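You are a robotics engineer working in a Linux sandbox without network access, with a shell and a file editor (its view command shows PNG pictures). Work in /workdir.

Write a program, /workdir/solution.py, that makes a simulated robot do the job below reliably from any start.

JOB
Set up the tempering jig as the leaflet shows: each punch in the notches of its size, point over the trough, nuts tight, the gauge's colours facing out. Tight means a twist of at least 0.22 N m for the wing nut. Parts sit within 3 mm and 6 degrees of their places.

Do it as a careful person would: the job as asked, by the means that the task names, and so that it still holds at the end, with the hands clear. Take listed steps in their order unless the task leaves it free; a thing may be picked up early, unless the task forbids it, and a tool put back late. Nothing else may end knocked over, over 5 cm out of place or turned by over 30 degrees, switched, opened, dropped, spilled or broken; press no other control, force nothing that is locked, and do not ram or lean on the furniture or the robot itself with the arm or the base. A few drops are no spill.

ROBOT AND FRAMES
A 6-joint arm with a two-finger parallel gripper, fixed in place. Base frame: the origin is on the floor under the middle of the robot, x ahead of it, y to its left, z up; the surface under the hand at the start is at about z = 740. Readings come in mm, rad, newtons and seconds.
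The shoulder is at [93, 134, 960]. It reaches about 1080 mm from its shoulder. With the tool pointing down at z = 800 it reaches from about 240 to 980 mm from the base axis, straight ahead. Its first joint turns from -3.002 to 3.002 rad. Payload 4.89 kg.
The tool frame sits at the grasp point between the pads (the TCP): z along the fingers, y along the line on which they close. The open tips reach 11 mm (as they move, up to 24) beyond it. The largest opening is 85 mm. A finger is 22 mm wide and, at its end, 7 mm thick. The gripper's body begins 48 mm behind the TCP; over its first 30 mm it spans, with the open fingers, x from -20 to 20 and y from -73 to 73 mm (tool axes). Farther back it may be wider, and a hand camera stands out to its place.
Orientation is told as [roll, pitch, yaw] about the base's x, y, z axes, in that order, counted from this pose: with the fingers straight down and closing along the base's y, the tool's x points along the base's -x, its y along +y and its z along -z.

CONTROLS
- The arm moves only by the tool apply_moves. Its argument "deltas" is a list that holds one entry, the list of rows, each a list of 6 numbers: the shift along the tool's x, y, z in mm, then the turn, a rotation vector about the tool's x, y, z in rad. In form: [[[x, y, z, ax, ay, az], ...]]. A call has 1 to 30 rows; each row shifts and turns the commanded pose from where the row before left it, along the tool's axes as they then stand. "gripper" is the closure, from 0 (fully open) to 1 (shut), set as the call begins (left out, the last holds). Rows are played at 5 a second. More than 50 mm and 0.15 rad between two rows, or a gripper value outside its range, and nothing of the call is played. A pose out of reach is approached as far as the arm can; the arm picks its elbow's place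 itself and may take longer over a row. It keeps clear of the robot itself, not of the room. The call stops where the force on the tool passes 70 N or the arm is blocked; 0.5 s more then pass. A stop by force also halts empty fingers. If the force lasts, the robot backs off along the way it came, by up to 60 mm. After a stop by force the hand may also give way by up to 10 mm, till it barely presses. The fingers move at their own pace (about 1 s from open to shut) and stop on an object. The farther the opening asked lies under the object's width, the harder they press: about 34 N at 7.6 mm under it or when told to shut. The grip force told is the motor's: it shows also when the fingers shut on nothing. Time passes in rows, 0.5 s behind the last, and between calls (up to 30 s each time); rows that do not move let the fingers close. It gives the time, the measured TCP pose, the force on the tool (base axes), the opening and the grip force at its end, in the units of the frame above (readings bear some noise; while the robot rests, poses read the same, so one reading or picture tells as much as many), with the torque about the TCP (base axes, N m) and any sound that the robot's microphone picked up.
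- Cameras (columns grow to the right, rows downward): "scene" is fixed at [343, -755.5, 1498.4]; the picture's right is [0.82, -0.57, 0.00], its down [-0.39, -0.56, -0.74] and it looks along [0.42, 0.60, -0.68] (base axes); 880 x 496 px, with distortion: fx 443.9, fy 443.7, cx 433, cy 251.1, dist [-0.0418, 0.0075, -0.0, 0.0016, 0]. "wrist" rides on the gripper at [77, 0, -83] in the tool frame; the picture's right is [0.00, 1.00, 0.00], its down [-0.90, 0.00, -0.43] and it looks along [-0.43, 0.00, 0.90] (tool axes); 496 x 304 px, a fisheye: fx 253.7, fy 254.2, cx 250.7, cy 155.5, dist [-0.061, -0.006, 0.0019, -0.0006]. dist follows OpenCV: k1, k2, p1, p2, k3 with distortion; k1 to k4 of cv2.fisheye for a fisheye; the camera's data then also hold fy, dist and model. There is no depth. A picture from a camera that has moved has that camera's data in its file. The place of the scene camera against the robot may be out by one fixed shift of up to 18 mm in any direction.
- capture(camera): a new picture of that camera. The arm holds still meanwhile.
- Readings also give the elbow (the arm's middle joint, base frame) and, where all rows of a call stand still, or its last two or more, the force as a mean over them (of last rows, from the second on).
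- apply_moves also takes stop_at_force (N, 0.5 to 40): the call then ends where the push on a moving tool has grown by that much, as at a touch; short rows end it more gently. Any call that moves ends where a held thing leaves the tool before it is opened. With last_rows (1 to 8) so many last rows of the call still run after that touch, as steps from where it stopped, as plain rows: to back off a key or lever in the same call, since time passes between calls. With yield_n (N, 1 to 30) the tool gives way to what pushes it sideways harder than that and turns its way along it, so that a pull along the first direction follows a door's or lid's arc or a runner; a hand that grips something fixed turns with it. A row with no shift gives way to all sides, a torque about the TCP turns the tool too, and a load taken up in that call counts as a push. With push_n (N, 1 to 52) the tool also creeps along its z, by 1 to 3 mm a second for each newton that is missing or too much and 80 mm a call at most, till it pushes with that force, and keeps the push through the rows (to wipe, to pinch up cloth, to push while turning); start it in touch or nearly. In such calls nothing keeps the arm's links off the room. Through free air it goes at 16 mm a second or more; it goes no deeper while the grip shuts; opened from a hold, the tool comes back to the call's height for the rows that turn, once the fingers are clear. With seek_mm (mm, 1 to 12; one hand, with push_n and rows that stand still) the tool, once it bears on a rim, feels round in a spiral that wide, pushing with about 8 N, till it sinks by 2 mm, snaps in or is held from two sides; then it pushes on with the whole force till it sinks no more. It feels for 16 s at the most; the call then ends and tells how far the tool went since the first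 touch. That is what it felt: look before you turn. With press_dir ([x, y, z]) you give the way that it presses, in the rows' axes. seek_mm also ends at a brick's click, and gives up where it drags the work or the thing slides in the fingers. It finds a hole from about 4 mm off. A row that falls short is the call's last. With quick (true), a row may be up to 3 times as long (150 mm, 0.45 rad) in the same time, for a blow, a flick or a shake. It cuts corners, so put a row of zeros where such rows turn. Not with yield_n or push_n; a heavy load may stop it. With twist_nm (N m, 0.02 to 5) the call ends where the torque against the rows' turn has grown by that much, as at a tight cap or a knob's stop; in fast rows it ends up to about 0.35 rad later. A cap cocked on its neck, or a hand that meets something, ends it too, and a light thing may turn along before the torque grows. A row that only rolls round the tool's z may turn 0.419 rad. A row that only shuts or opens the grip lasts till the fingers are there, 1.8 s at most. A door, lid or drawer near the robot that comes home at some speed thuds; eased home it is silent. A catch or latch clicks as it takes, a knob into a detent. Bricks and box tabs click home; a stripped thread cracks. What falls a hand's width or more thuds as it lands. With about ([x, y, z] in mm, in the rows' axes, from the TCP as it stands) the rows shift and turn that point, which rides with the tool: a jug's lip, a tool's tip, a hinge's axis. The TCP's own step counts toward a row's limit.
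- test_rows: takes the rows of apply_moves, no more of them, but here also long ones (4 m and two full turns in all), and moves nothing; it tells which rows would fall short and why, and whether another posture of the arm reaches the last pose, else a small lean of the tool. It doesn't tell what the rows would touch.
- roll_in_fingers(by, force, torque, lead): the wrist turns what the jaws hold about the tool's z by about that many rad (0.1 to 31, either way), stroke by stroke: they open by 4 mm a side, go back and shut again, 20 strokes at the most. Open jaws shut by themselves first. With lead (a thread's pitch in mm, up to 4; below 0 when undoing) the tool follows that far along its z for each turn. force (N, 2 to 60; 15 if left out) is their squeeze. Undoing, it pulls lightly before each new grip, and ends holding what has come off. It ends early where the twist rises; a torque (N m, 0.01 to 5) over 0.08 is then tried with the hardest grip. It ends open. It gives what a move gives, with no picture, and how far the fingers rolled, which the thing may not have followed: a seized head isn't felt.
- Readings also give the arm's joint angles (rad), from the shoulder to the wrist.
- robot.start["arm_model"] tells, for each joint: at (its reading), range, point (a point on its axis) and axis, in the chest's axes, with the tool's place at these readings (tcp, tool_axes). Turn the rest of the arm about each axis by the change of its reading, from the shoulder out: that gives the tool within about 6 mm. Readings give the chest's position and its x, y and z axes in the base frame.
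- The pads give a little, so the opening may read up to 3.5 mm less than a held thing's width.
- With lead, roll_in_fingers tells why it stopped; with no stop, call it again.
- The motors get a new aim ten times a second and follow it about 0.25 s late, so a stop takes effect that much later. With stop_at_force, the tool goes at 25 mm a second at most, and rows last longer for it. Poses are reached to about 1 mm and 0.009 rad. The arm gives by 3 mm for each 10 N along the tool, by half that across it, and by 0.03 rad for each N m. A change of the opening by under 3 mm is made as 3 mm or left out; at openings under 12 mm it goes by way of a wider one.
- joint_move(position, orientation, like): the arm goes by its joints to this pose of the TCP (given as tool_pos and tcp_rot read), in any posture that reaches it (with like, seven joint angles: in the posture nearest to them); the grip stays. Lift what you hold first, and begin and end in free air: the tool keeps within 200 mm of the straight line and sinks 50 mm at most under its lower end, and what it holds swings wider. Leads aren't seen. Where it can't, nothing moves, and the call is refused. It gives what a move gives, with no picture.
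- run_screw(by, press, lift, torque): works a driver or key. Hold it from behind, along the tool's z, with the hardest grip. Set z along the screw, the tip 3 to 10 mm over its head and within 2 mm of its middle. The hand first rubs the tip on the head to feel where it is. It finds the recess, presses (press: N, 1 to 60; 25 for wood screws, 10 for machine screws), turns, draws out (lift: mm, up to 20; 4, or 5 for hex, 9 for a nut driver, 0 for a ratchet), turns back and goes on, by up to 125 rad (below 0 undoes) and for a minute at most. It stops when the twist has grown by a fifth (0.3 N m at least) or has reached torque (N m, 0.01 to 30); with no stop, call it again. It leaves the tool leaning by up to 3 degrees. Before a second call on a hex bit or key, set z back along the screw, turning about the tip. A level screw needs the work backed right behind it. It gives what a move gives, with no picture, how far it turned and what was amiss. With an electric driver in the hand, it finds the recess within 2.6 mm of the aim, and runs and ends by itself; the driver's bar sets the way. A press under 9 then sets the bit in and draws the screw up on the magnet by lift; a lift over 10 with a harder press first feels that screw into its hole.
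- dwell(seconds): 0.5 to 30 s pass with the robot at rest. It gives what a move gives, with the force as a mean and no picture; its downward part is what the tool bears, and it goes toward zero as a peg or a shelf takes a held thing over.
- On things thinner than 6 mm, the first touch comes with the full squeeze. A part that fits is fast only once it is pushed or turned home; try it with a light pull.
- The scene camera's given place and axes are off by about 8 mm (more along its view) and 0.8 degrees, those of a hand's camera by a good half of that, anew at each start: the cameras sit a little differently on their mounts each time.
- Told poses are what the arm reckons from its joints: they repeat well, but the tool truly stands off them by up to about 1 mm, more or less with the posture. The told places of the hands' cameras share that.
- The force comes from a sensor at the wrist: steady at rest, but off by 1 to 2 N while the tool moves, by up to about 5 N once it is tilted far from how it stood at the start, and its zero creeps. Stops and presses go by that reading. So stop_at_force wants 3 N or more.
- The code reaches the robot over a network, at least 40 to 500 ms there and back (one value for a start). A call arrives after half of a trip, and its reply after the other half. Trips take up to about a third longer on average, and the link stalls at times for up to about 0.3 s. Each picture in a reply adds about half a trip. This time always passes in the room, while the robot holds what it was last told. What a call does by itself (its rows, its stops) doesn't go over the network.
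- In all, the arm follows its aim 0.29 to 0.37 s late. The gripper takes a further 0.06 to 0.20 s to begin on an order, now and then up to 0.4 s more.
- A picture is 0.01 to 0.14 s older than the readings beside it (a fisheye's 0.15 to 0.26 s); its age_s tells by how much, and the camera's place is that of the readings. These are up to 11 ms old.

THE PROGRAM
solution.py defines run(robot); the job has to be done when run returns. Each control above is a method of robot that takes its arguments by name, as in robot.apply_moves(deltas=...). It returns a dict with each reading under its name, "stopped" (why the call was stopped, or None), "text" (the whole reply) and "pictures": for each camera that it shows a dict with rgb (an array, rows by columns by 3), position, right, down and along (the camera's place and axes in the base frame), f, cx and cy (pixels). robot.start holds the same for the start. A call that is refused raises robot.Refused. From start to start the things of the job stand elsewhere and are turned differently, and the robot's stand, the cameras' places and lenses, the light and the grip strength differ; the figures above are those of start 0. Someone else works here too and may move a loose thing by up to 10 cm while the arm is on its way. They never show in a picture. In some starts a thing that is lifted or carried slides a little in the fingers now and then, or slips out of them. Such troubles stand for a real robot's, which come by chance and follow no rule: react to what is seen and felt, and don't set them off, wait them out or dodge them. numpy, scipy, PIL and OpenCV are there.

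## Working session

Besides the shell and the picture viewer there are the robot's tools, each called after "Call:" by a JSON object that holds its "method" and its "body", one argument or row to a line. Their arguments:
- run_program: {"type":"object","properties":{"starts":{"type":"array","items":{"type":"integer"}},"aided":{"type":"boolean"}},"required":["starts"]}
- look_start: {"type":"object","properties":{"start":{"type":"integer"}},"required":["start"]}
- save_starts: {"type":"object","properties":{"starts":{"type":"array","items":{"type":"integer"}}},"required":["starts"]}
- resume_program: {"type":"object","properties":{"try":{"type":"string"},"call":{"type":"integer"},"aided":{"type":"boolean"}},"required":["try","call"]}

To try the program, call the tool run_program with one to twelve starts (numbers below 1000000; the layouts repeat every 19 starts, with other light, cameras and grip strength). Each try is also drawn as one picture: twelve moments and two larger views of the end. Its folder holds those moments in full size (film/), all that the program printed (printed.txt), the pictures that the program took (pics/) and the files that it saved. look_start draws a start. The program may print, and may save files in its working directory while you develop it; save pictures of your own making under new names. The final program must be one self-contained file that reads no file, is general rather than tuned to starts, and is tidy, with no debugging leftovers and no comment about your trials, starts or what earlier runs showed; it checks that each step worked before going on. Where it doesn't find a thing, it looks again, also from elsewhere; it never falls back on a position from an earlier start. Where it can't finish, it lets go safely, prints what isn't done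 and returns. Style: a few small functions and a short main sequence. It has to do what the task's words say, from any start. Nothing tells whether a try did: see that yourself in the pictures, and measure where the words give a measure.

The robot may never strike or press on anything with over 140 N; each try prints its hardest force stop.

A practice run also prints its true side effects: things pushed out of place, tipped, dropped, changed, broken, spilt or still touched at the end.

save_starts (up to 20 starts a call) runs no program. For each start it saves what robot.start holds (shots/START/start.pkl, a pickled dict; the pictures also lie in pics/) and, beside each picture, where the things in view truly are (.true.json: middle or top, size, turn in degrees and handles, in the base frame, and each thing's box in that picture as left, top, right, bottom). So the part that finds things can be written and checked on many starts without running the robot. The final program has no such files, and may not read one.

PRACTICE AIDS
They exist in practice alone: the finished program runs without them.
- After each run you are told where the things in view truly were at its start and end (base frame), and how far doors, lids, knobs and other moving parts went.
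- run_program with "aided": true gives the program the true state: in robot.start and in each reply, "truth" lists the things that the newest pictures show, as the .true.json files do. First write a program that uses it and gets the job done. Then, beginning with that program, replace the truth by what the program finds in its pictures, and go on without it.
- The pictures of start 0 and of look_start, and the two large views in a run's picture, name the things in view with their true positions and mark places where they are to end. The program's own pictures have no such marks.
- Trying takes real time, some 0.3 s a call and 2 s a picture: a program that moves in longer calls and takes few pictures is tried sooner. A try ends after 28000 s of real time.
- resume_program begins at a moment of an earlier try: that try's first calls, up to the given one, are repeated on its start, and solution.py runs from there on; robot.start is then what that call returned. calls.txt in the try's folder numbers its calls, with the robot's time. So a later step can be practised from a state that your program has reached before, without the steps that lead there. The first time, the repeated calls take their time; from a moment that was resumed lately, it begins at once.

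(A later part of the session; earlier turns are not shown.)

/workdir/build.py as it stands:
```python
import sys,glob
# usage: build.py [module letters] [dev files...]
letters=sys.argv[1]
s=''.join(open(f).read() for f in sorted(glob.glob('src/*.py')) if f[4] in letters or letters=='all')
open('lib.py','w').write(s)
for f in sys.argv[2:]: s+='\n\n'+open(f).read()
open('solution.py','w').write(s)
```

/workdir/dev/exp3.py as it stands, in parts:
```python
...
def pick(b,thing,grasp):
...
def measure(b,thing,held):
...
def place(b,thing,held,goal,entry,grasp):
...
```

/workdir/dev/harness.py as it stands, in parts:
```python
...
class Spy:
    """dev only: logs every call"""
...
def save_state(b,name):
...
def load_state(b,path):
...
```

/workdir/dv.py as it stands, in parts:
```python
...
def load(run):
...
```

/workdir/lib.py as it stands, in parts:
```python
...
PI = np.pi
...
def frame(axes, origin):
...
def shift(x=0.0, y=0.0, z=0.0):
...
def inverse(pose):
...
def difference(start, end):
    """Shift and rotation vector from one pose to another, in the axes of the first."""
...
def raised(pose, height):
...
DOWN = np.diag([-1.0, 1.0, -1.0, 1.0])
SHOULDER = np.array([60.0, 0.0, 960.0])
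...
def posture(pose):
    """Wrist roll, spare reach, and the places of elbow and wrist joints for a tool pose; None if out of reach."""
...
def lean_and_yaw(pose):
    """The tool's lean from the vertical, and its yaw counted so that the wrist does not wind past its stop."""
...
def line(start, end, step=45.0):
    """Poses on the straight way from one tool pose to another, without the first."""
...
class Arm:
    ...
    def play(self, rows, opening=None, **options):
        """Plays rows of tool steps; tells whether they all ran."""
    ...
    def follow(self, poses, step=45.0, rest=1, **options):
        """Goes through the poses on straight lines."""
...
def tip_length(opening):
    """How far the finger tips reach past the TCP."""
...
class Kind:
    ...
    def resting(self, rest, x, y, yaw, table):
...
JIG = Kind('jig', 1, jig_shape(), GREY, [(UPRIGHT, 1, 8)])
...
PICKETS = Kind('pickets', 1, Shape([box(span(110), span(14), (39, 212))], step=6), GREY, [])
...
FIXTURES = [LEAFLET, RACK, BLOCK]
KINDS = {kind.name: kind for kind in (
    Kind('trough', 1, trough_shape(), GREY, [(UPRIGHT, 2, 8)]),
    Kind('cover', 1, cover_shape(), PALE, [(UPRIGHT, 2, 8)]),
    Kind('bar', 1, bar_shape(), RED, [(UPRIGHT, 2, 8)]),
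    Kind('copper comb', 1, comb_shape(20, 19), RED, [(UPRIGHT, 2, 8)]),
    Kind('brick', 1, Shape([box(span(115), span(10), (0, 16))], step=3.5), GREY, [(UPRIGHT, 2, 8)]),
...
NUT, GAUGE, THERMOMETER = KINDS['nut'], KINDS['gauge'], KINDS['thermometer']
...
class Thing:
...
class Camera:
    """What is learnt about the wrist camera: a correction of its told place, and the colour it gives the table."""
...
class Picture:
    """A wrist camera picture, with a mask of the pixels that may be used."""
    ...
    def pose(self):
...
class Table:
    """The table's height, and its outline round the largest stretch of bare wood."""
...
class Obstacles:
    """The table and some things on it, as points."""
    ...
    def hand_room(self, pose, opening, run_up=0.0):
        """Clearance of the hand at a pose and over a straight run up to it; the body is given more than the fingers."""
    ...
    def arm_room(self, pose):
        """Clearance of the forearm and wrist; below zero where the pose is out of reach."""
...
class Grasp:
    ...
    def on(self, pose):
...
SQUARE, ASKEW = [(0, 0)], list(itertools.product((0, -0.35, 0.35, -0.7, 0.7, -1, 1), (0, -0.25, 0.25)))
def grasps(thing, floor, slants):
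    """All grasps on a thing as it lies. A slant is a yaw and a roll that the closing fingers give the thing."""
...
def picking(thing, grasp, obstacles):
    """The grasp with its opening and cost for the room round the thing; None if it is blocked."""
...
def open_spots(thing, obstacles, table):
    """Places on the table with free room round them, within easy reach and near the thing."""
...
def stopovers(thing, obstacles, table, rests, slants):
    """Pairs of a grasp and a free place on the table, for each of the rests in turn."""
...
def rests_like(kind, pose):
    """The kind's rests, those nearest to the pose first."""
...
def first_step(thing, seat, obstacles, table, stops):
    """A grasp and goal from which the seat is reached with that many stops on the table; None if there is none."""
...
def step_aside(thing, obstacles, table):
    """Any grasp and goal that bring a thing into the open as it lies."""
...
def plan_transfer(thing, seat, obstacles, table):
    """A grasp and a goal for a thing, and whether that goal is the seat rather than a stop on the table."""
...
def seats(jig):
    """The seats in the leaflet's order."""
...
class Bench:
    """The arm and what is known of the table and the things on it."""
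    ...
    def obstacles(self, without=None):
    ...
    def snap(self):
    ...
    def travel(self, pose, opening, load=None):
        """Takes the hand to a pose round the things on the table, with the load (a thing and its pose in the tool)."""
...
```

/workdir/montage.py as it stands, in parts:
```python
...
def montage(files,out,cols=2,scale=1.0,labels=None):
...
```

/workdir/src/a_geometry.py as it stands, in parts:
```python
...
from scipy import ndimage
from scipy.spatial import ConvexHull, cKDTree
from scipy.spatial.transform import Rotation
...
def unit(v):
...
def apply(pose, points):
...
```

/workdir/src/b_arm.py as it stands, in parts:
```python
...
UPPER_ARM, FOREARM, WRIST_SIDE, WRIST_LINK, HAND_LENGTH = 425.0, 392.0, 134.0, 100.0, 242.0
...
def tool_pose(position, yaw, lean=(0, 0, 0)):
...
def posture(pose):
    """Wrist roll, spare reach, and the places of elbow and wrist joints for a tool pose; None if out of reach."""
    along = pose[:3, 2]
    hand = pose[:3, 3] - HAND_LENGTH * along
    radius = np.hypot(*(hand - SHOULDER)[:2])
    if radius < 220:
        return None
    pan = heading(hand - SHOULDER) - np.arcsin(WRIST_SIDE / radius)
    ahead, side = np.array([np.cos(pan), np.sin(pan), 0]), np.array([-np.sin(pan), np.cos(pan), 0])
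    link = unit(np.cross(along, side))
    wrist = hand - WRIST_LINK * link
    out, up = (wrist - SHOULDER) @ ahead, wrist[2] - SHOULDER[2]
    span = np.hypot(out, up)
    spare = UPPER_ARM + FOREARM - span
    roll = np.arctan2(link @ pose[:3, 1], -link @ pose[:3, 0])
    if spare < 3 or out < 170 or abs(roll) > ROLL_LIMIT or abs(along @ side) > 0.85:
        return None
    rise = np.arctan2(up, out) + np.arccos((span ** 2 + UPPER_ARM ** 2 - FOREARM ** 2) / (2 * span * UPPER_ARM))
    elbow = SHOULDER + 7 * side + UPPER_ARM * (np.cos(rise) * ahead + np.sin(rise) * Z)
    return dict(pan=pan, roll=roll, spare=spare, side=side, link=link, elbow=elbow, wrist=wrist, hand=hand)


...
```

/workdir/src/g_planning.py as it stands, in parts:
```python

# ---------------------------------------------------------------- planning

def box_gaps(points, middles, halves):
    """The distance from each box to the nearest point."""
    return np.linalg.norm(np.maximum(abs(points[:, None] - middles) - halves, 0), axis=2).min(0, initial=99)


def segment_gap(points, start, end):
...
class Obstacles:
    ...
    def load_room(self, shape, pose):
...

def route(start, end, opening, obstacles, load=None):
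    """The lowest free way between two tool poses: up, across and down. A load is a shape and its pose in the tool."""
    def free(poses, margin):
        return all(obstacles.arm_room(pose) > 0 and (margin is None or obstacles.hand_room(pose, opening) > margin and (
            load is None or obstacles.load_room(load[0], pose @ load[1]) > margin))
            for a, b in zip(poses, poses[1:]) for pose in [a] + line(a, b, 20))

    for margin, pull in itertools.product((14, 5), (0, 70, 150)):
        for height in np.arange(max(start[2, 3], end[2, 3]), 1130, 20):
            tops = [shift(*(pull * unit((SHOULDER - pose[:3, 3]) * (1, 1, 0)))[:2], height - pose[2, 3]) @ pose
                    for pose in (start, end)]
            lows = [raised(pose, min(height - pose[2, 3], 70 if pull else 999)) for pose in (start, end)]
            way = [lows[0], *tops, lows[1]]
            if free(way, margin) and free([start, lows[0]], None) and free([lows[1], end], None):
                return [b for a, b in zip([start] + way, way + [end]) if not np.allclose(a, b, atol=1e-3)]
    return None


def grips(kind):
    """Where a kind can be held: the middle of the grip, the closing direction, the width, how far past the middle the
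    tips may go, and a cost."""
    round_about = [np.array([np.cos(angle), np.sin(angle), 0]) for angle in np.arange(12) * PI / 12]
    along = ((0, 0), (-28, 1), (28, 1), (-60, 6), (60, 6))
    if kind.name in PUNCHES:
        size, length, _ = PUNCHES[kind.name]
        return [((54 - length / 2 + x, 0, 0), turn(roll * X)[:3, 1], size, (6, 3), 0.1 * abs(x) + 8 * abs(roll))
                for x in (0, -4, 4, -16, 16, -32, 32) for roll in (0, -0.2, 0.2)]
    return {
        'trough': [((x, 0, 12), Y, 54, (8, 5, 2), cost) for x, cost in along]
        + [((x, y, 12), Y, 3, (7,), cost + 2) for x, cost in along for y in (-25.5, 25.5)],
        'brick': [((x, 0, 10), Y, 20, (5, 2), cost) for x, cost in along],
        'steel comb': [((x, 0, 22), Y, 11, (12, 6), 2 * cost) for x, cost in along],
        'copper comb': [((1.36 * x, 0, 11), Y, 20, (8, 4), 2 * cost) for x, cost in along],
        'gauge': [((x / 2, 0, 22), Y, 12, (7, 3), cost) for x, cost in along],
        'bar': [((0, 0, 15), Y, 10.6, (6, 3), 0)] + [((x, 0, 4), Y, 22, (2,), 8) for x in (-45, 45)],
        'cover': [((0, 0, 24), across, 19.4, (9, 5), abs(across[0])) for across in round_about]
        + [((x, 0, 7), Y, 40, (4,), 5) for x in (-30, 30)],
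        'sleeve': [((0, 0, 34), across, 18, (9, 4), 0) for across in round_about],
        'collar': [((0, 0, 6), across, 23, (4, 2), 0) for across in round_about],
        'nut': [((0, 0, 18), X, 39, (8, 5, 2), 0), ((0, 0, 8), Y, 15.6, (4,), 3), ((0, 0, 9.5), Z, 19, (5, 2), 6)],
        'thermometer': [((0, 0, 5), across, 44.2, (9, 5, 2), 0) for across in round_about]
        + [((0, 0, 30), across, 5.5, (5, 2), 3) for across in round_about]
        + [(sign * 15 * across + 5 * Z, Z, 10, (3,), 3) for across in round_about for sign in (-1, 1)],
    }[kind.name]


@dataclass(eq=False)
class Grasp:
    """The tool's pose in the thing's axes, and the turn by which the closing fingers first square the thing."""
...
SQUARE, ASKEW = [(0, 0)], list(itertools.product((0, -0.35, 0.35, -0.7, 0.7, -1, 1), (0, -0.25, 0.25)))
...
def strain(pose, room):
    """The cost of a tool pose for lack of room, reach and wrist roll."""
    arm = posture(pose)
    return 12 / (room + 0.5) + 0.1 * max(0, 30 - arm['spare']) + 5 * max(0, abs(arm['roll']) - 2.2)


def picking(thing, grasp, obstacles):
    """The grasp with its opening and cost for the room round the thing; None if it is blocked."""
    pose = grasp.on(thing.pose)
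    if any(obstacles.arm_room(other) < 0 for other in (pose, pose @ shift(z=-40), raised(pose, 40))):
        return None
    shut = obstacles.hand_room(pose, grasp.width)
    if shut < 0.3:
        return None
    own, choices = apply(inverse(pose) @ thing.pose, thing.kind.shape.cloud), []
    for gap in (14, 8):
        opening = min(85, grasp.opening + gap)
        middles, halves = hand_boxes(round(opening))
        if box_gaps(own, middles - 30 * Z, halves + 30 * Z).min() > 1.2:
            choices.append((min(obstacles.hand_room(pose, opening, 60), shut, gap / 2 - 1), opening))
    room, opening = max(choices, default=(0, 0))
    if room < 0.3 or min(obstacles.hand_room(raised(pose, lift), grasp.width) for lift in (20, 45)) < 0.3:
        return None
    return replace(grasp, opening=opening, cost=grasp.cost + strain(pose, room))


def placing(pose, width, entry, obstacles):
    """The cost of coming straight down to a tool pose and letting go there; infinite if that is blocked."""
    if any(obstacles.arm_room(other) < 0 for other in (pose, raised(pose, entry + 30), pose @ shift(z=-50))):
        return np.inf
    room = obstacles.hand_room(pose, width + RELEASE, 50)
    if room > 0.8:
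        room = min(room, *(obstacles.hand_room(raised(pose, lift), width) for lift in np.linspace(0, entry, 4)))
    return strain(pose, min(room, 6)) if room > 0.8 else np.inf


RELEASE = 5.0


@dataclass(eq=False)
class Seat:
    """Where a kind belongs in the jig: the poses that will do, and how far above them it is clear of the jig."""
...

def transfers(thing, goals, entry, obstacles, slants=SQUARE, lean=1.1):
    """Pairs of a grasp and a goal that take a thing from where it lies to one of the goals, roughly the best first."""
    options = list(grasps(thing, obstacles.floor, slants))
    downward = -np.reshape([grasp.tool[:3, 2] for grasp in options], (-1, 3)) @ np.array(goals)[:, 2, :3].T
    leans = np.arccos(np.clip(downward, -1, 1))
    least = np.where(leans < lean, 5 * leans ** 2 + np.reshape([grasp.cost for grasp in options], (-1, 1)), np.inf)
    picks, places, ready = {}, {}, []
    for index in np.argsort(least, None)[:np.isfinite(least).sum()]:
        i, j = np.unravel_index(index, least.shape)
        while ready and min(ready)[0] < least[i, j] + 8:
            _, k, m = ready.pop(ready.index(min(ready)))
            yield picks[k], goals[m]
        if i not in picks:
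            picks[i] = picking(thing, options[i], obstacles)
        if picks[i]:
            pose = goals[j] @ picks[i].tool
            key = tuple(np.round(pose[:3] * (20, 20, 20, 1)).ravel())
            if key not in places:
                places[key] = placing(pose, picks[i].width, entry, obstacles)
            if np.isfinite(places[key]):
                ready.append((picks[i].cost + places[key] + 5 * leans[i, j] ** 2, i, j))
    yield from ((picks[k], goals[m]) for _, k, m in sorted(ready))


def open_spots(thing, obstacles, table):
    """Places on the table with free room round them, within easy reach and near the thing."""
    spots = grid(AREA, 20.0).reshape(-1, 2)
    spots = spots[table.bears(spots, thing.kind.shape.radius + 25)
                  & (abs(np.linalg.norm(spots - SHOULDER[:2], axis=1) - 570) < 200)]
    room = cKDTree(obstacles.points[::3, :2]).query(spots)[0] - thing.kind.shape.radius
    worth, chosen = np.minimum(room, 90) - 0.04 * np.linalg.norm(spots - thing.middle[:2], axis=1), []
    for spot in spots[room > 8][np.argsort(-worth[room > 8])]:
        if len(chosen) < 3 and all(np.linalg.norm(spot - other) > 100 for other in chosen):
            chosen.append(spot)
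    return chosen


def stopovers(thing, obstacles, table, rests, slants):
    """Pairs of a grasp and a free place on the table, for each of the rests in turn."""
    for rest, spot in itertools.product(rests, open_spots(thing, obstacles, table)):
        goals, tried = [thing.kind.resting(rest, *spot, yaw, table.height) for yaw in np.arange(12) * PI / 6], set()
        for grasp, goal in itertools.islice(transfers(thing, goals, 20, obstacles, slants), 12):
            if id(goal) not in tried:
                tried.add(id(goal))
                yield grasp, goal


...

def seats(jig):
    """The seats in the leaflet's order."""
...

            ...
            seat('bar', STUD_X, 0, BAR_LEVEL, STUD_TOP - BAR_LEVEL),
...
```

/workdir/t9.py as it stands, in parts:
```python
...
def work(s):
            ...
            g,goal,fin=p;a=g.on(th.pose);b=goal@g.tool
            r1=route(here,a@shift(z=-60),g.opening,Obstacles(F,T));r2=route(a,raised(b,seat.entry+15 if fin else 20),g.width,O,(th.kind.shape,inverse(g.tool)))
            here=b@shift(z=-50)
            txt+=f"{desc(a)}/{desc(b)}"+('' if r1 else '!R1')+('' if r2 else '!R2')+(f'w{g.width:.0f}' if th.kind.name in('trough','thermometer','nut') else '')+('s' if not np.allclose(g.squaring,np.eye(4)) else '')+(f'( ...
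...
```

```bash
cd /workdir; cat > pv.py <<'EOF'
import sys,pickle,cv2,numpy as np
from montage import montage
run=sys.argv[1];idx=[int(a) for a in sys.argv[2].split(',')];scale=float(sys.argv[3]) if len(sys.argv)>3 else 1.3;cols=int(sys.argv[4]) if len(sys.argv)>4 else 2
P=pickle.load(open(f'runs/{run}/pics.pkl','rb'))
montage([np.clip(255*(P[i]['pic']['rgb'][...,::-1]/255.)**.75,0,255).astype(np.uint8) for i in idx],'tmp/a.png',cols,scale,[f'{i} #{P[i]["n"]}' for i in idx])
EOF
python pv.py 011_start0 91,92,97,99 1.2
cat > dev/exp4.py <<'EOF'
def run(robot):
    robot=Spy(robot);b=Bench(robot);L=robot.log;arm=b.arm
    try:
        load_state(b,'/workdir/runs/011_start2/s15.pkl')
        seat=seats(b.jig.pose)[15]
        thing=min([t for t in b.things if t.kind is seat.kind and not t.placed],key=lambda t:np.linalg.norm(t.middle-SHOULDER))
        for k in range(4):
            grasp,goal,fin=plan_transfer(thing,seat,b.obstacles(thing),b.table);L('==',thing.kind.name,fin,grasp.width,grasp.opening,grasp.tool[:3,3],thing.pose[:3,2],lean_and_yaw(grasp.on(thing.pose)),lean_and_yaw(goal@grasp.tool))
            held=pick(b,thing,grasp)
            if fin:break
            place(b,thing,held,goal,5,grasp)
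        T=goal@inverse(held);entry=seat.entry
        arm.follow([raised(arm.pose,12)],step=6,rest=0)
        b.travel(raised(T,entry+12),grasp.width,(thing,held))
        h2,jp=measure(b,thing,held)
        arm.follow([raised(T,entry+3)],step=5)
        arm.follow([raised(T,-3)],step=1.5,stop_at_force=4)
        e=difference(goal,arm.pose@held);L('touch err',e*(1,1,1,1e3,1e3,1e3))
        b.snap();save_state(b,'n1');pickle.dump((held,goal),open('held.pkl','wb'))
        for k in range(3):
            arm.play([(0,0,0,0,0,0.26)]*3,push_n=5)
            L('turn',difference(goal,arm.pose@held)*(1,1,1,1e3,1e3,1))
        b.snap()
    finally: pickle.dump(robot.pics,open('pics.pkl','wb'))
EOF
sed -n '/^def run/q;p' dev/exp3.py > dev/pp.py
python build.py all dev/harness.py dev/pp.py dev/exp4.py; tail -2 runs/011_start2/calls.txt; tail -1 runs/011_start2/log.txt
```

```text
293 547.3 s apply_moves
294 547.4 s capture
[382] STATE s15 call 294
```

View /workdir/tmp/a.png

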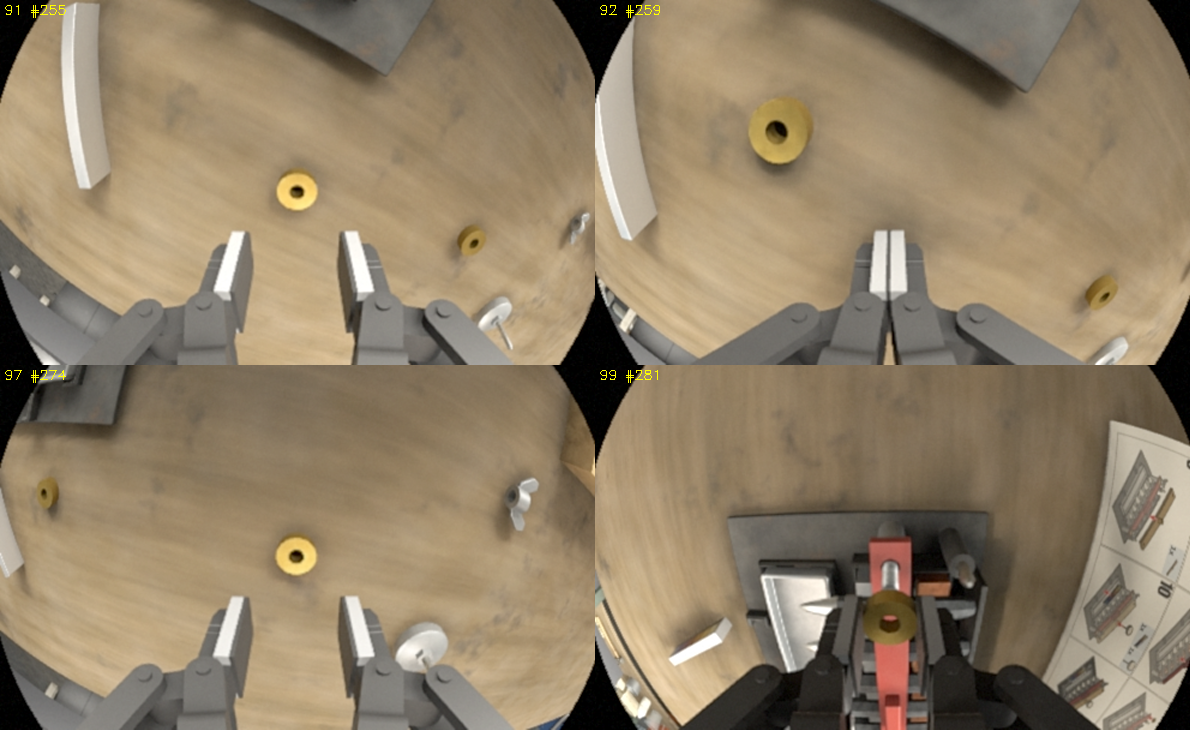

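Call:
{"method": "resume_program", "body": {
  "try": "011_start2",
  "call": 294,
  "aided": true
}}

```text
start 2: the program crashed; ended at 548 s after 0 calls; force stops 0; side effects: none; picture: runs/012_start2/film.png
truly, at the start (base frame, mm): tempering jig base middle [595.0, -5.0, 784.0], turned -90.0 degrees; firebrick strip middle [510.0, 199.0, 748.0], turned -3.0 degrees; copper comb middle [681.0, 271.0, 749.0], turned 3.0 degrees; steel comb middle [616.0, 337.0, 757.0], turned 5.0 degrees; quench trough middle [740.0, 37.0, 748.0], turned -90.0 degrees; small hardened punch middle [642.0, -282.0, 748.0], turned -81.0 degrees; medium hardened punch middle [854.0, -327.0, 749.0], turned -10.0 degrees; large hardened punch middle [286.0, -72.0, 751.0], turned 170.0 degrees; large hardened punch middle [559.0, -262.0, 751.0], turned -91.0 degrees; medium hardened punch middle [712.0, -258.0, 749.0], turned -105.0 degrees; small hardened punch middle [463.0, -57.0, 748.0], turned 95.0 degrees; clamp bar middle [682.0, 405.0, 751.0], turned -173.0 degrees; spacer sleeve middle [625.0, -377.0, 762.0], turned -134.0 degrees; brass collar middle [463.0, -161.0, 744.0], turned 123.0 degrees; spacer sleeve middle [458.0, -502.0, 762.0], turned -16.0 degrees; brass collar middle [521.0, -392.0, 744.0], turned 166.0 degrees
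truly, at the end (base frame, mm): tempering jig base middle [595.0, -5.0, 784.0], turned -90.0 degrees; copper comb middle [653.0, -5.0, 775.0], turned -90.0 degrees; steel comb middle [609.0, -5.0, 767.0], turned -90.0 degrees; quench trough middle [553.0, -5.0, 758.0], turned 90.0 degrees; small hardened punch middle [621.0, 90.0, 785.0], turned -180.0 degrees; medium hardened punch middle [618.0, 52.0, 783.0], turned -180.0 degrees; large hardened punch middle [617.0, -24.0, 782.0], turned 180.0 degrees; large hardened punch middle [616.0, 14.0, 782.0], turned 180.0 degrees; medium hardened punch middle [619.0, -62.0, 783.0], turned -180.0 degrees; small hardened punch middle [623.0, -100.0, 785.0], turned -179.0 degrees; clamp bar middle [625.0, -4.0, 805.0], turned -90.0 degrees; spacer sleeve middle [625.0, 130.0, 772.0], turned -90.0 degrees; brass collar middle [626.0, 130.0, 806.0], turned 76.0 degrees; heat cover middle [684.0, 530.0, 756.0], turned 5.0 degrees; dial thermometer middle [850.0, -376.0, 753.0], turned 115.0 degrees; temper colour gauge middle [381.0, 64.0, 754.0], turned -125.0 degrees
Traceback (most recent call last):
  File "solution.py", line 1222, in run
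    held=pick(b,thing,grasp)
  File "solution.py", line 1174, in pick
    b.travel(grasp.on(thing.pose)@shift(z=-60),grasp.opening)
    ~~~~~~~~^^^^^^^^^^^^^^^^^^^^^^^^^^^^^^^^^^^^^^^^^^^^^^^^^
  File "solution.py", line 1116, in travel
    raise Trouble('no free way was found')
<run_path>.Trouble: no free way was found
```

```bash
cd /workdir; cat > st.py <<'EOF'
from dv import *
def state(path):
    d=pickle.load(open(path,'rb'));K={k.name:k for k in [JIG,PICKETS,*FIXTURES,*KINDS.values()]}
    F=[Thing(K[n],p,m,pl) for n,p,m,pl in d['things']]
    T=Table.__new__(Table);T.height=d['height'];T.outline=d['outline']
    return F,T,Camera(d['mount'],d['wood'])
def pics(run,cam):
    out=[]
    for p in pickle.load(open(f'runs/{run}/pics.pkl','rb')):
        out.append(Picture(p['pic'],frame(Rotation.from_euler('xyz',p['rot']).as_matrix(),p['pos'])@DOWN,p['width'],cam))
    return out
EOF
cat runs/012_start2/log.txt; cat > t10.py <<'EOF'
from st import *
F,T,cam=state('runs/011_start2/s15.pkl');P=pics('011_start2',cam);start=P[-1].tool
seat=seats(F[0].pose)[15]
thing=min([t for t in F if t.kind is seat.kind and not t.placed],key=lambda t:np.linalg.norm(t.middle-SHOULDER))
g,goal,fin=plan_transfer(thing,seat,Obstacles([f for f in F if f is not thing],T),T)
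end=g.on(thing.pose)@shift(z=-60);O=Obstacles(F,T)
print(start[:3,3],end[:3,3],lean_and_yaw(start),lean_and_yaw(end))
for h in (0,30,60,100,150,200): print(h,[(round(O.hand_room(raised(p,h),g.opening)),round(O.arm_room(raised(p,h)))) for p in (start,end)])
for p in line(raised(start,100),raised(end,170),40): print(p[:3,3],round(O.hand_room(p,g.opening)),round(O.arm_room(p)),posture(p) and round(posture(p)['roll'],2))
for s in range(19):
    d=pickle.load(open(f'tmp/found{s}.pkl','rb'))
    print(s,[(n[:5],np.degrees(np.arcsin(p[2,:3])).round().tolist(),(p[2,3]-d['outline'].height).round(1).item()) for n,p,m in d['things'] if n in('nut','thermometer')])
EOF
OMP_NUM_THREADS=1 python t10.py
```

```text
[0] == nut False 39 53.0 [-0.   18.22 25.99] [-0.98 -0.18 -0.  ] (array([ 0.11, -0.65,  0.  ]), np.float64(0.17854308741001312)) (array([-0.79,  0.46,  0.  ]), np.float64(1.0471975511965976))
[625.4 129.7 883.9] [ 349.41 -256.33  814.15] (array([-0., -0.,  0.]), np.float64(-1.5709999999999997)) (array([ 0.11, -0.65,  0.  ]), np.float64(0.17854308741001335))
0 [(95, 141), (52, 131)]
30 [(95, 171), (82, 161)]
60 [(95, 201), (95, 191)]
100 [(95, 241), (95, 231)]
150 [(95, 283), (95, 281)]
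200 [(95, 312), (95, 331)]
[610.07 108.25 983.91] 95 243 1.42
[594.73  86.81 983.93] 95 247 1.28
[579.4   65.36 983.94] 95 253 1.13
[564.07  43.92 983.96] 95 263 0.98
[548.74  22.47 983.97] 95 269 0.82
[533.4    1.02 983.98] 95 275 0.66
[518.07 -20.42 984.  ] 95 282 0.49
[502.74 -41.87 984.01] 95 289 0.31
[487.41 -63.32 984.03] 95 293 0.12
[472.07 -84.76 984.04] 95 299 -0.07
[ 456.74 -106.21  984.05] 95 307 -0.27
[ 441.41 -127.65  984.07] 95 317 -0.47
[ 426.08 -149.1   984.08] 95 315 -0.68
[ 410.74 -170.55  984.1 ] 95 313 -0.9
[ 395.41 -191.99  984.11] 95 -1 None
[ 380.08 -213.44  984.12] 95 307 -1.34
[ 364.74 -234.88  984.14] 95 304 -1.55
[ 349.41 -256.33  984.15] 95 301 -1.76
0 [('therm', [2.0, 0.0, 88.0], -0.4), ('nut', [2.0, 88.0, -0.0], 7.7), ('nut', [2.0, 88.0, 0.0], 7.6)]
1 [('nut', [0.0, 90.0, 0.0], 7.6), ('nut', [-3.0, 87.0, 0.0], 7.7), ('therm', [-0.0, 65.0, -25.0], 26.0)]
2 [('therm', [-2.0, 66.0, -24.0], 24.8), ('nut', [-2.0, 88.0, -0.0], 7.7), ('nut', [-1.0, 89.0, -0.0], 7.7)]
3 [('nut', [0.0, 90.0, 0.0], 7.7), ('nut', [-1.0, 89.0, 0.0], 7.8), ('therm', [3.0, 12.0, 77.0], 4.7)]
4 [('nut', [2.0, 88.0, -0.0], 7.7), ('nut', [1.0, 89.0, 0.0], 7.7), ('therm', [1.0, 89.0, 1.0], 21.8)]
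5 [('nut', [2.0, 88.0, 0.0], 7.7), ('nut', [-1.0, 89.0, -1.0], 7.9), ('therm', [1.0, -2.0, 88.0], -0.5)]
6 [('therm', [-7.0, 15.0, -74.0], 13.7), ('nut', [5.0, 85.0, -0.0], 7.8), ('nut', [1.0, 89.0, -0.0], 7.8)]
7 [('nut', [0.0, 89.0, -0.0], 7.8), ('nut', [-1.0, 89.0, -0.0], 7.7), ('therm', [-2.0, 65.0, -25.0], 22.7)]
8 [('nut', [0.0, 90.0, -0.0], 7.7), ('nut', [-0.0, 90.0, 0.0], 7.7), ('therm', [0.0, 88.0, 2.0], 21.9)]
9 [('nut', [1.0, 89.0, -0.0], 7.7), ('nut', [-2.0, 88.0, -0.0], 7.7), ('therm', [0.0, 64.0, -26.0], 24.4)]
10 [('nut', [1.0, 89.0, -0.0], 7.8), ('nut', [-3.0, 87.0, 0.0], 7.7), ('therm', [-3.0, -1.0, 87.0], 1.0)]
11 [('nut', [2.0, 88.0, -0.0], 7.8), ('therm', [-1.0, 67.0, -23.0], 25.1), ('nut', [-2.0, 88.0, -0.0], 7.8)]
12 [('nut', [1.0, 89.0, -0.0], 7.7), ('nut', [1.0, 89.0, -0.0], 7.7), ('therm', [2.0, 63.0, -27.0], 25.7)]
13 [('therm', [-2.0, 67.0, -23.0], 24.0), ('nut', [-1.0, 89.0, 0.0], 7.7), ('nut', [-1.0, 89.0, 0.0], 7.6)]
14 [('nut', [2.0, 88.0, -0.0], 7.8), ('nut', [-1.0, 89.0, -0.0], 7.8), ('therm', [1.0, 65.0, -25.0], 25.5)]
15 [('nut', [-0.0, 90.0, 0.0], 7.7), ('nut', [-2.0, 88.0, -1.0], 7.8), ('therm', [-2.0, 65.0, -25.0], 24.1)]
16 [('nut', [2.0, 88.0, -0.0], 7.7), ('nut', [1.0, 89.0, 1.0], 7.6), ('therm', [-0.0, 85.0, 5.0], 20.0)]
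17 [('nut', [-0.0, 90.0, 0.0], 7.7), ('nut', [-1.0, 89.0, -0.0], 7.7), ('therm', [2.0, 62.0, -28.0], 20.5)]
18 [('nut', [1.0, 89.0, -0.0], 7.8), ('nut', [3.0, 87.0, 0.0], 7.7), ('therm', [4.0, 71.0, -19.0], 22.5)]
```

```bash
cd /workdir; python - <<'EOF'
p='src/g_planning.py';s=open(p).read()
a=s.index('def route(');b=s.index('def grips(')
s=s[:a]+'''def vias(pose):
    """Tool poses over a pose, first those straight above it, then those moved in, out or stood upright."""
    inward, (lean, yaw) = unit((SHOULDER - pose[:3, 3]) * (1, 1, 0)), lean_and_yaw(pose)
    leans = [lean] + [0 * lean] * int(np.linalg.norm(lean) > 0.1)
    return [tool_pose(pose[:3, 3] + pull * inward + lift * Z, yaw, tilt)
            for tilt in leans for pull in (0, 60, 140, -80) for lift in LIFTS]


def route(start, end, opening, obstacles, load=None):
    """A free way between two tool poses that leaves and arrives vertically and keeps well over the table in between;
    None if there is none. A load is a shape and its pose in the tool."""
    def room(pose, loaded):
        if obstacles.arm_room(pose) < 0:
            return -1.0
        return min(obstacles.hand_room(pose, opening), obstacles.load_room(load[0], pose @ load[1]) if loaded else 30)

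    def toll(i, j):
        plumb, least = min(i, j) < 2, 30.0
        for pose in line(nodes[i], nodes[j], 15):
            least = min(least, room(pose, load and not plumb))
            if least < (-1 if plumb else 3) + 1e-6:
                return np.inf
        return 0 if plumb else 30 * max(0, 16 - least)

    nodes = [start, end] + vias(start) + vias(end)
    lowest = np.r_[[tip_length(opening) * Z], apply(load[1], load[0].corners) if load else [0 * Z]]
    low = np.array([apply(pose, lowest)[:, 2].min() < obstacles.floor + CRUISE for pose in nodes])
    places = np.array([np.r_[pose[:3, 3], 100 * np.r_[lean_and_yaw(pose)]] for pose in nodes])
    cost = 20 + np.linalg.norm(places[:, None] - places, axis=2) * (1 + 2 * (low[:, None] | low))
    for i, first in enumerate((2, 2 + len(vias(start)))):
        cost[i] = cost[:, i] = np.inf
        cost[i, first:first + len(LIFTS)] = cost[first:first + len(LIFTS), i] = 1 + np.array(LIFTS)
    for i in range(2, len(nodes)):
        if room(nodes[i], load) < 3:
            cost[i] = cost[:, i] = np.inf
    paid = set()
    while True:
        path, before = [1], dijkstra(cost, indices=0, return_predecessors=True)[1]
        while path[0] > 0:
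            path.insert(0, before[path[0]])
        if path[0] < 0:
            return None
        unpaid = {(min(edge), max(edge)) for edge in zip(path, path[1:])} - paid
        if not unpaid:
            return [nodes[i] for i in path[1:]]
        for i, j in unpaid:
            cost[i, j] = cost[j, i] = cost[i, j] + toll(i, j)
        paid |= unpaid


'''+s[b:]
s=s.replace('''# ---------------------------------------------------------------- planning

''','''# ---------------------------------------------------------------- planning

CRUISE, STANDOFF, RELEASE = 60.0, 55.0, 5.0
LIFTS = (0, 15, 35, 60, 90, 130, 180, 250, 320)


''').replace('''RELEASE = 5.0


@dataclass(eq=False)
class Seat''','''@dataclass(eq=False)
class Seat''')
s=s.replace("(pose, pose @ shift(z=-40), raised(pose, 40))","(pose, pose @ shift(z=-STANDOFF), raised(pose, 40))").replace("obstacles.hand_room(pose, opening, 60)","obstacles.hand_room(pose, opening, STANDOFF)")
s=s.replace("pose @ shift(z=-50))):","pose @ shift(z=-STANDOFF))):").replace("width + RELEASE, 50)","width + RELEASE, STANDOFF)")
s=s.replace("return 12 / (room + 0.5) + 0.1 * max(0, 30 - arm['spare'])","return 12 / (room + 0.5) + 0.1 * max(0, 30 - arm['spare'])")
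open(p,'w').write(s)
p='src/a_geometry.py';s=open(p).read()
s=s.replace("from scipy.spatial import Convex","from scipy.sparse.csgraph import dijkstra\nfrom scipy.spatial import Convex")
open(p,'w').write(s)
p='src/b_arm.py';s=open(p).read()
s=s.replace("spare = UPPER_ARM + FOREARM - span\n","spare = min(UPPER_ARM + FOREARM - span, (out - 165) / 2)\n").replace("spare < 3 or out < 170 or","spare < 3 or")
open(p,'w').write(s)
EOF
python build.py all; sed -i 's/a@shift(z=-60)/a@shift(z=-STANDOFF)/; s/b@shift(z=-50)/b@shift(z=-STANDOFF)/' t9.py; export OMP_NUM_THREADS=1 OPENBLAS_NUM_THREADS=1; time python t9.py "range(19)"
```

```text
0 16 trou:0/0w3 smal:0/11 smal:0/12 medi:10/10 slee:30/30 nut:30/60w39>0/0w39 nut:20/20w39>0/0w39>0/0w39>0/0w39> ther:45/45w6>45/45w44
1 18 trou:10/10w54 smal:0/11 smal:0/12 medi:10/10 medi:11/0 larg:0/11 nut:45/45w39>0/0w39 nut:20/17w19>0/0w39>0/0w39>0/0w39> ther:24/23w44>30/36w44
2 13 trou:0/0w54 smal:0/11 smal:0/12 medi:0/0>0/0 larg:20/20 nut:38/52w39>0/0w39 nut:38/52w39>0/0w39 ther:2/0w44>30/36w44
4 12 trou:0/0w3 smal:0/11 smal:45/45s>0/12 nut:38/52w39>0/0w39 nut:38/52w39>0/0w39 ther:10/15w44>30/36w44
3 24 trou:0/0w3 smal:0/11 smal:0/12 medi:38/38s>0/0 coll:20/20s(11s)>0/0 nut:38/52w39>0/0w39 nut:0/0w39>45/45w39>0/0w39 ther:45/58w44>30/36w44
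5 11 trou:0/0w54 smal:0/11 smal:0/12 nut:38/52w39>0/0w39 nut:45/46w39>0/0w39 ther:45/47w6>45/45w44
6 11 trou:0/0w54 smal:0/11 smal:0/12 slee:10/10 nut:45/45w39>0/0w39 nut:38/52w39>0/0w39 ther:2/16w44
8 15 trou:0/0w3 smal:0/11 smal:0/11 slee:10/10 nut:38/52w39>0/0w39 nut:0/0w39>0/0w39>0/0w39>0/0w39> ther:10/16w44>30/36w44
7 18 trou:0/0w3 smal:0/11 smal:23/23!R2>0/12 nut:1/0w39>38/52w39>0/0w39 nut:30/30w39>0/0w39>0/0w39>0/0w39> ther:25/44w44
9 13 trou:0/0w3 smal:0/11 smal:0/11 larg:15/10 slee:10/10 nut:38/52w39>0/0w39 nut:38/52w39>0/0w39 ther:24/43w44
10 16 trou:0/0w3 smal:0/11 smal:0/12 large punch:MISSING coll:30/30 nut:1/0w39>30/60w39>0/0w39 nut:0/3w19>38/52w39>0/0w39 ther:38/41w6>30/61w6>45/45w44
11 11 trou:0/0w3 smal:0/11 smal:0/12 slee:10/10 nut:45/45w39>0/0w39 nut:38/52w39>0/0w39 ther:30/37w44
13 12 trou:0/0w54 smal:0/11 smal:0/12 slee:30/30 nut:30/60w39>0/0w39 nut:20/19w19>45/45w39>0/0w39 ther:30/37w44
12 21 trou:0/0w3 smal:0/11 smal:0/12 medi:20/20 larg:30/30 nut:1/0w39>45/45w39>0/0w39 nut:30/60w39>0/0w39 ther:NOPLAN[1088. -218.]
14 15 trou:0/0w3 smal:0/11 smal:0/12 medi:23/20 slee:30/30 nut:2/0w39>45/45w39>0/0w39 nut:38/52w39>0/0w39 ther:33/34w44
15 12 trou:0/0w3 smal:0/11 smal:0/12 medi:24/20s>0/0 coll:10/10 nut:38/52w39>0/0w39 nut:30/61w39>0/0w39 ther:30/35w44
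16 11 trou:0/0w3 smal:0/11 smal:0/12 coll:10/10 nut:30/60w39>0/0w39 nut:20/19w39>38/52w39>0/0w39 ther:54/43w44
17 13 trou:0/0w54 smal:0/11 smal:0/12 medi:10/10 coll:20/20 nut:38/52w39>0/0w39 nut:38/52w39>0/0w39 ther:30/32w44
18 14 trou:0/0w3 smal:0/11 smal:0/12 coll:20/20 nut:38/52w39>0/0w39 nut:0/3w19>38/52w39>0/0w39 ther:34/37w44>30/36w44
real	2m23.521s
user	4m28.493s
sys	0m0.155s
```

```bash
cd /workdir; cat > t11.py <<'EOF'
from dv import *
d=pickle.load(open(f'tmp/found0.pkl','rb'));K={k.name:k for k in [JIG,PICKETS,*FIXTURES,*KINDS.values()]}
F=[Thing(K[n],p,m) for n,p,m in d['things']];T=d['outline']
S=seats(F[0].pose)
for seat in S[:16]:
    th=min([f for f in F if f.kind is seat.kind and not f.placed],key=lambda f:np.linalg.norm(f.middle-SHOULDER));th.pose=seat.poses[0];th.placed=True
seat=S[16];th=[f for f in F if f.kind is NUT and not f.placed][0];O=Obstacles([f for f in F if f is not th],T)
g,goal=step_aside(th,O,T);th.pose=goal;print(goal,open_spots(th,O,T),rests_like(NUT,seat.poses[0]))
for g in grasps(th,O.floor,SQUARE):
    if g.width==39:
        p=picking(th,g,O);l,y=lean_and_yaw(g.on(th.pose))
        if np.linalg.norm(l)>.5 and p: print(l,round(y,2),p.cost)
print(len(list(stopovers(th,O,T,[0],SQUARE))))
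for g,goal in stopovers(th,O,T,[0],SQUARE): print(goal[:3,3],first_step(Thing(NUT,goal),seat,O,T,0) is not None)
EOF
OMP_NUM_THREADS=1 python t11.py
```

```text
[[   1.     0.     0.   700. ]
 [   0.     0.    -1.  -320. ]
 [   0.     1.     0.   748.1]
 [   0.     0.     0.     1. ]] [array([ 700., -320.]), array([ 600., -340.]), array([ 500., -300.])] [0, 1]
[-0.52 -0.    0.  ] 1.57 6.100818837367948
[-0.52 -0.    0.  ] 1.57 6.902866113901718
[-0.66 -0.    0.  ] 1.57 7.159349083601834
[-0.66 -0.    0.  ] 1.57 7.876339029755331
[ 0.52 -0.    0.  ] -1.57 6.100818837367948
[ 0.52 -0.    0.  ] -1.57 6.902866113901718
0
```

```bash
cd /workdir; python - <<'EOF'
p='src/g_planning.py';s=open(p).read()
a=s.index('def transfers(');b=s.index('def open_spots(')
s=s[:a]+'''def transfers(thing, goals, entry, obstacles, slants=SQUARE, lean=1.1):
    """For each goal that a thing can be taken to, a grasp and that goal; roughly the best pair first."""
    options = list(grasps(thing, obstacles.floor, slants))
    downward = -np.reshape([grasp.tool[:3, 2] for grasp in options], (-1, 3)) @ np.array(goals)[:, 2, :3].T
    leans = np.arccos(np.clip(downward, -1, 1))
    least = np.where(leans < lean, 5 * leans ** 2 + np.reshape([grasp.cost for grasp in options], (-1, 1)), np.inf)
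    picks, places, ready, served = {}, {}, {}, set()
    for index in np.argsort(least, None)[:np.isfinite(least).sum()]:
        i, j = np.unravel_index(index, least.shape)
        for _, k, m in sorted(ready.values()):
            if ready[m][0] < least[i, j] + 8:
                served.add(ready.pop(m)[2])
                yield picks[k], goals[m]
        if i not in picks:
            picks[i] = picking(thing, options[i], obstacles)
        if picks[i] and j not in served:
            pose = goals[j] @ picks[i].tool
            key = tuple(np.round(pose[:3] * (20, 20, 20, 1)).ravel())
            if key not in places:
                places[key] = placing(pose, picks[i].width, entry, obstacles)
            cost = picks[i].cost + places[key] + 5 * leans[i, j] ** 2
            if cost < ready.get(j, [np.inf])[0]:
                ready[j] = cost, i, j
    yield from ((picks[k], goals[m]) for _, k, m in sorted(ready.values()))


'''+s[b:]
a=s.index('def stopovers(');b=s.index('def seats(')
s=s[:a]+'''def stopovers(thing, like, obstacles, table, slants):
    """Pairs of a grasp and a free place on the table, first those in which the thing rests most like in a given pose."""
    kind = thing.kind
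    rests = sorted(range(len(kind.rests)), key=lambda rest: -kind.resting(rest, 0, 0, 0, 0)[2, :3] @ like[2, :3])
    if any(picking(thing, grasp, obstacles) for grasp in grasps(thing, obstacles.floor, slants)):
        for rest, spot in itertools.product(rests, open_spots(thing, obstacles, table)):
            goals = [kind.resting(rest, *spot, yaw, table.height) for yaw in np.arange(12) * PI / 6]
            yield from transfers(thing, goals, 20, obstacles, slants)


def first_step(thing, seat, obstacles, table, stops, slants=SQUARE):
    """A grasp and goal from which the seat is reached with that many stops on the table; None if there is none."""
    if stops == 0:
        return next(transfers(thing, seat.poses, seat.entry, obstacles, lean=0.02 if thing.kind is NUT else 0.8), None)
    ways = stopovers(thing, seat.poses[0] if stops == 1 else thing.pose, obstacles, table, slants)
    return next((way for way in itertools.islice(ways, 36)
                 if first_step(Thing(thing.kind, way[1]), seat, obstacles, table, stops - 1)), None)


def plan_transfer(thing, seat, obstacles, table):
    """A grasp and a goal for a thing, and whether that goal is the seat rather than a stop on the table."""
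    for stops, slants in ((0, SQUARE), (1, SQUARE), (2, SQUARE), (1, ASKEW), (2, ASKEW)):
        plan = first_step(thing, seat, obstacles, table, stops, slants)
        if plan:
            return *plan, stops == 0
    return None


'''+s[b:]
open(p,'w').write(s)
EOF
python build.py all dev/harness.py dev/pp.py dev/exp4.py; export OMP_NUM_THREADS=1 OPENBLAS_NUM_THREADS=1; time python t9.py "(0,1,7,8,3,10)"
```

```text
0 18 trou:0/0w3 smal:0/11 smal:0/12 medi:10/10 slee:30/30 nut:30/60w39>0/0w39 nut:20/20w39>30/60w39>0/0w39 ther:45/45w6>45/45w44
1 22 trou:10/10w54 smal:0/11 smal:0/12 medi:10/10 medi:11/0 larg:0/11 nut:45/45w39>0/0w39 nut:20/17w19>30/60w39>0/0w39 ther:24/23w44>30/36w44
7 21 trou:0/0w3 smal:0/11 smal:23/23!R2>0/12 nut:1/0w39>38/52w39>0/0w39 nut:30/30w39>38/52w39>0/0w39 ther:25/44w44
8 19 trou:0/0w3 smal:0/11 smal:0/11 slee:10/10 nut:38/52w39>0/0w39 nut:0/0w39>38/52w39>0/0w39 ther:10/16w44>30/36w44
10 21 trou:0/0w3 smal:0/11 smal:0/12 large punch:MISSING coll:30/30 nut:1/0w39>30/60w39>0/0w39 nut:0/3w19>38/52w39>0/0w39 ther:38/41w6>30/61w6>45/45w44
3 24 trou:0/0w3 smal:0/11 smal:0/12 medi:38/38s>0/0 coll:20/20s(9s)>0/0 nut:38/52w39>0/0w39 nut:0/0w39>45/45w39>0/0w39 ther:45/58w44>30/36w44
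real	1m4.139s
user	1m59.971s
sys	0m0.123s
```

Call:
{"method": "resume_program", "body": {
  "try": "011_start2",
  "call": 294,
  "aided": true
}}

```text
start 2: the program ran to its end; ended at 610 s after 33 calls; force stops 0; side effects: jig nut is still touched; picture: runs/013_start2/film.png
truly, at the start (base frame, mm): tempering jig base middle [595.0, -5.0, 784.0], turned -90.0 degrees; firebrick strip middle [510.0, 199.0, 748.0], turned -3.0 degrees; copper comb middle [681.0, 271.0, 749.0], turned 3.0 degrees; steel comb middle [616.0, 337.0, 757.0], turned 5.0 degrees; quench trough middle [740.0, 37.0, 748.0], turned -90.0 degrees; small hardened punch middle [642.0, -282.0, 748.0], turned -81.0 degrees; medium hardened punch middle [854.0, -327.0, 749.0], turned -10.0 degrees; large hardened punch middle [286.0, -72.0, 751.0], turned 170.0 degrees; large hardened punch middle [559.0, -262.0, 751.0], turned -91.0 degrees; medium hardened punch middle [712.0, -258.0, 749.0], turned -105.0 degrees; small hardened punch middle [463.0, -57.0, 748.0], turned 95.0 degrees; clamp bar middle [682.0, 405.0, 751.0], turned -173.0 degrees; spacer sleeve middle [625.0, -377.0, 762.0], turned -134.0 degrees; brass collar middle [463.0, -161.0, 744.0], turned 123.0 degrees; spacer sleeve middle [458.0, -502.0, 762.0], turned -16.0 degrees; brass collar middle [521.0, -392.0, 744.0], turned 166.0 degrees
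truly, at the end (base frame, mm): tempering jig base middle [595.0, -5.0, 784.0], turned -90.0 degrees; copper comb middle [653.0, -5.0, 775.0], turned -90.0 degrees; steel comb middle [608.0, -5.0, 767.0], turned -90.0 degrees; quench trough middle [553.0, -5.0, 758.0], turned 90.0 degrees; small hardened punch middle [621.0, 90.0, 785.0], turned -179.0 degrees; medium hardened punch middle [618.0, 52.0, 783.0], turned -180.0 degrees; large hardened punch middle [617.0, -24.0, 782.0], turned 180.0 degrees; large hardened punch middle [616.0, 14.0, 782.0], turned 180.0 degrees; medium hardened punch middle [619.0, -62.0, 783.0], turned -180.0 degrees; small hardened punch middle [623.0, -100.0, 785.0], turned -179.0 degrees; clamp bar middle [625.0, -4.0, 804.0], turned -90.0 degrees; spacer sleeve middle [625.0, 130.0, 772.0], turned -90.0 degrees; brass collar middle [626.0, -140.0, 806.0], turned -22.0 degrees; spacer sleeve middle [625.0, -140.0, 772.0], turned -105.0 degrees; brass collar middle [626.0, 130.0, 806.0], turned 76.0 degrees; heat cover middle [684.0, 530.0, 756.0], turned 5.0 degrees
```

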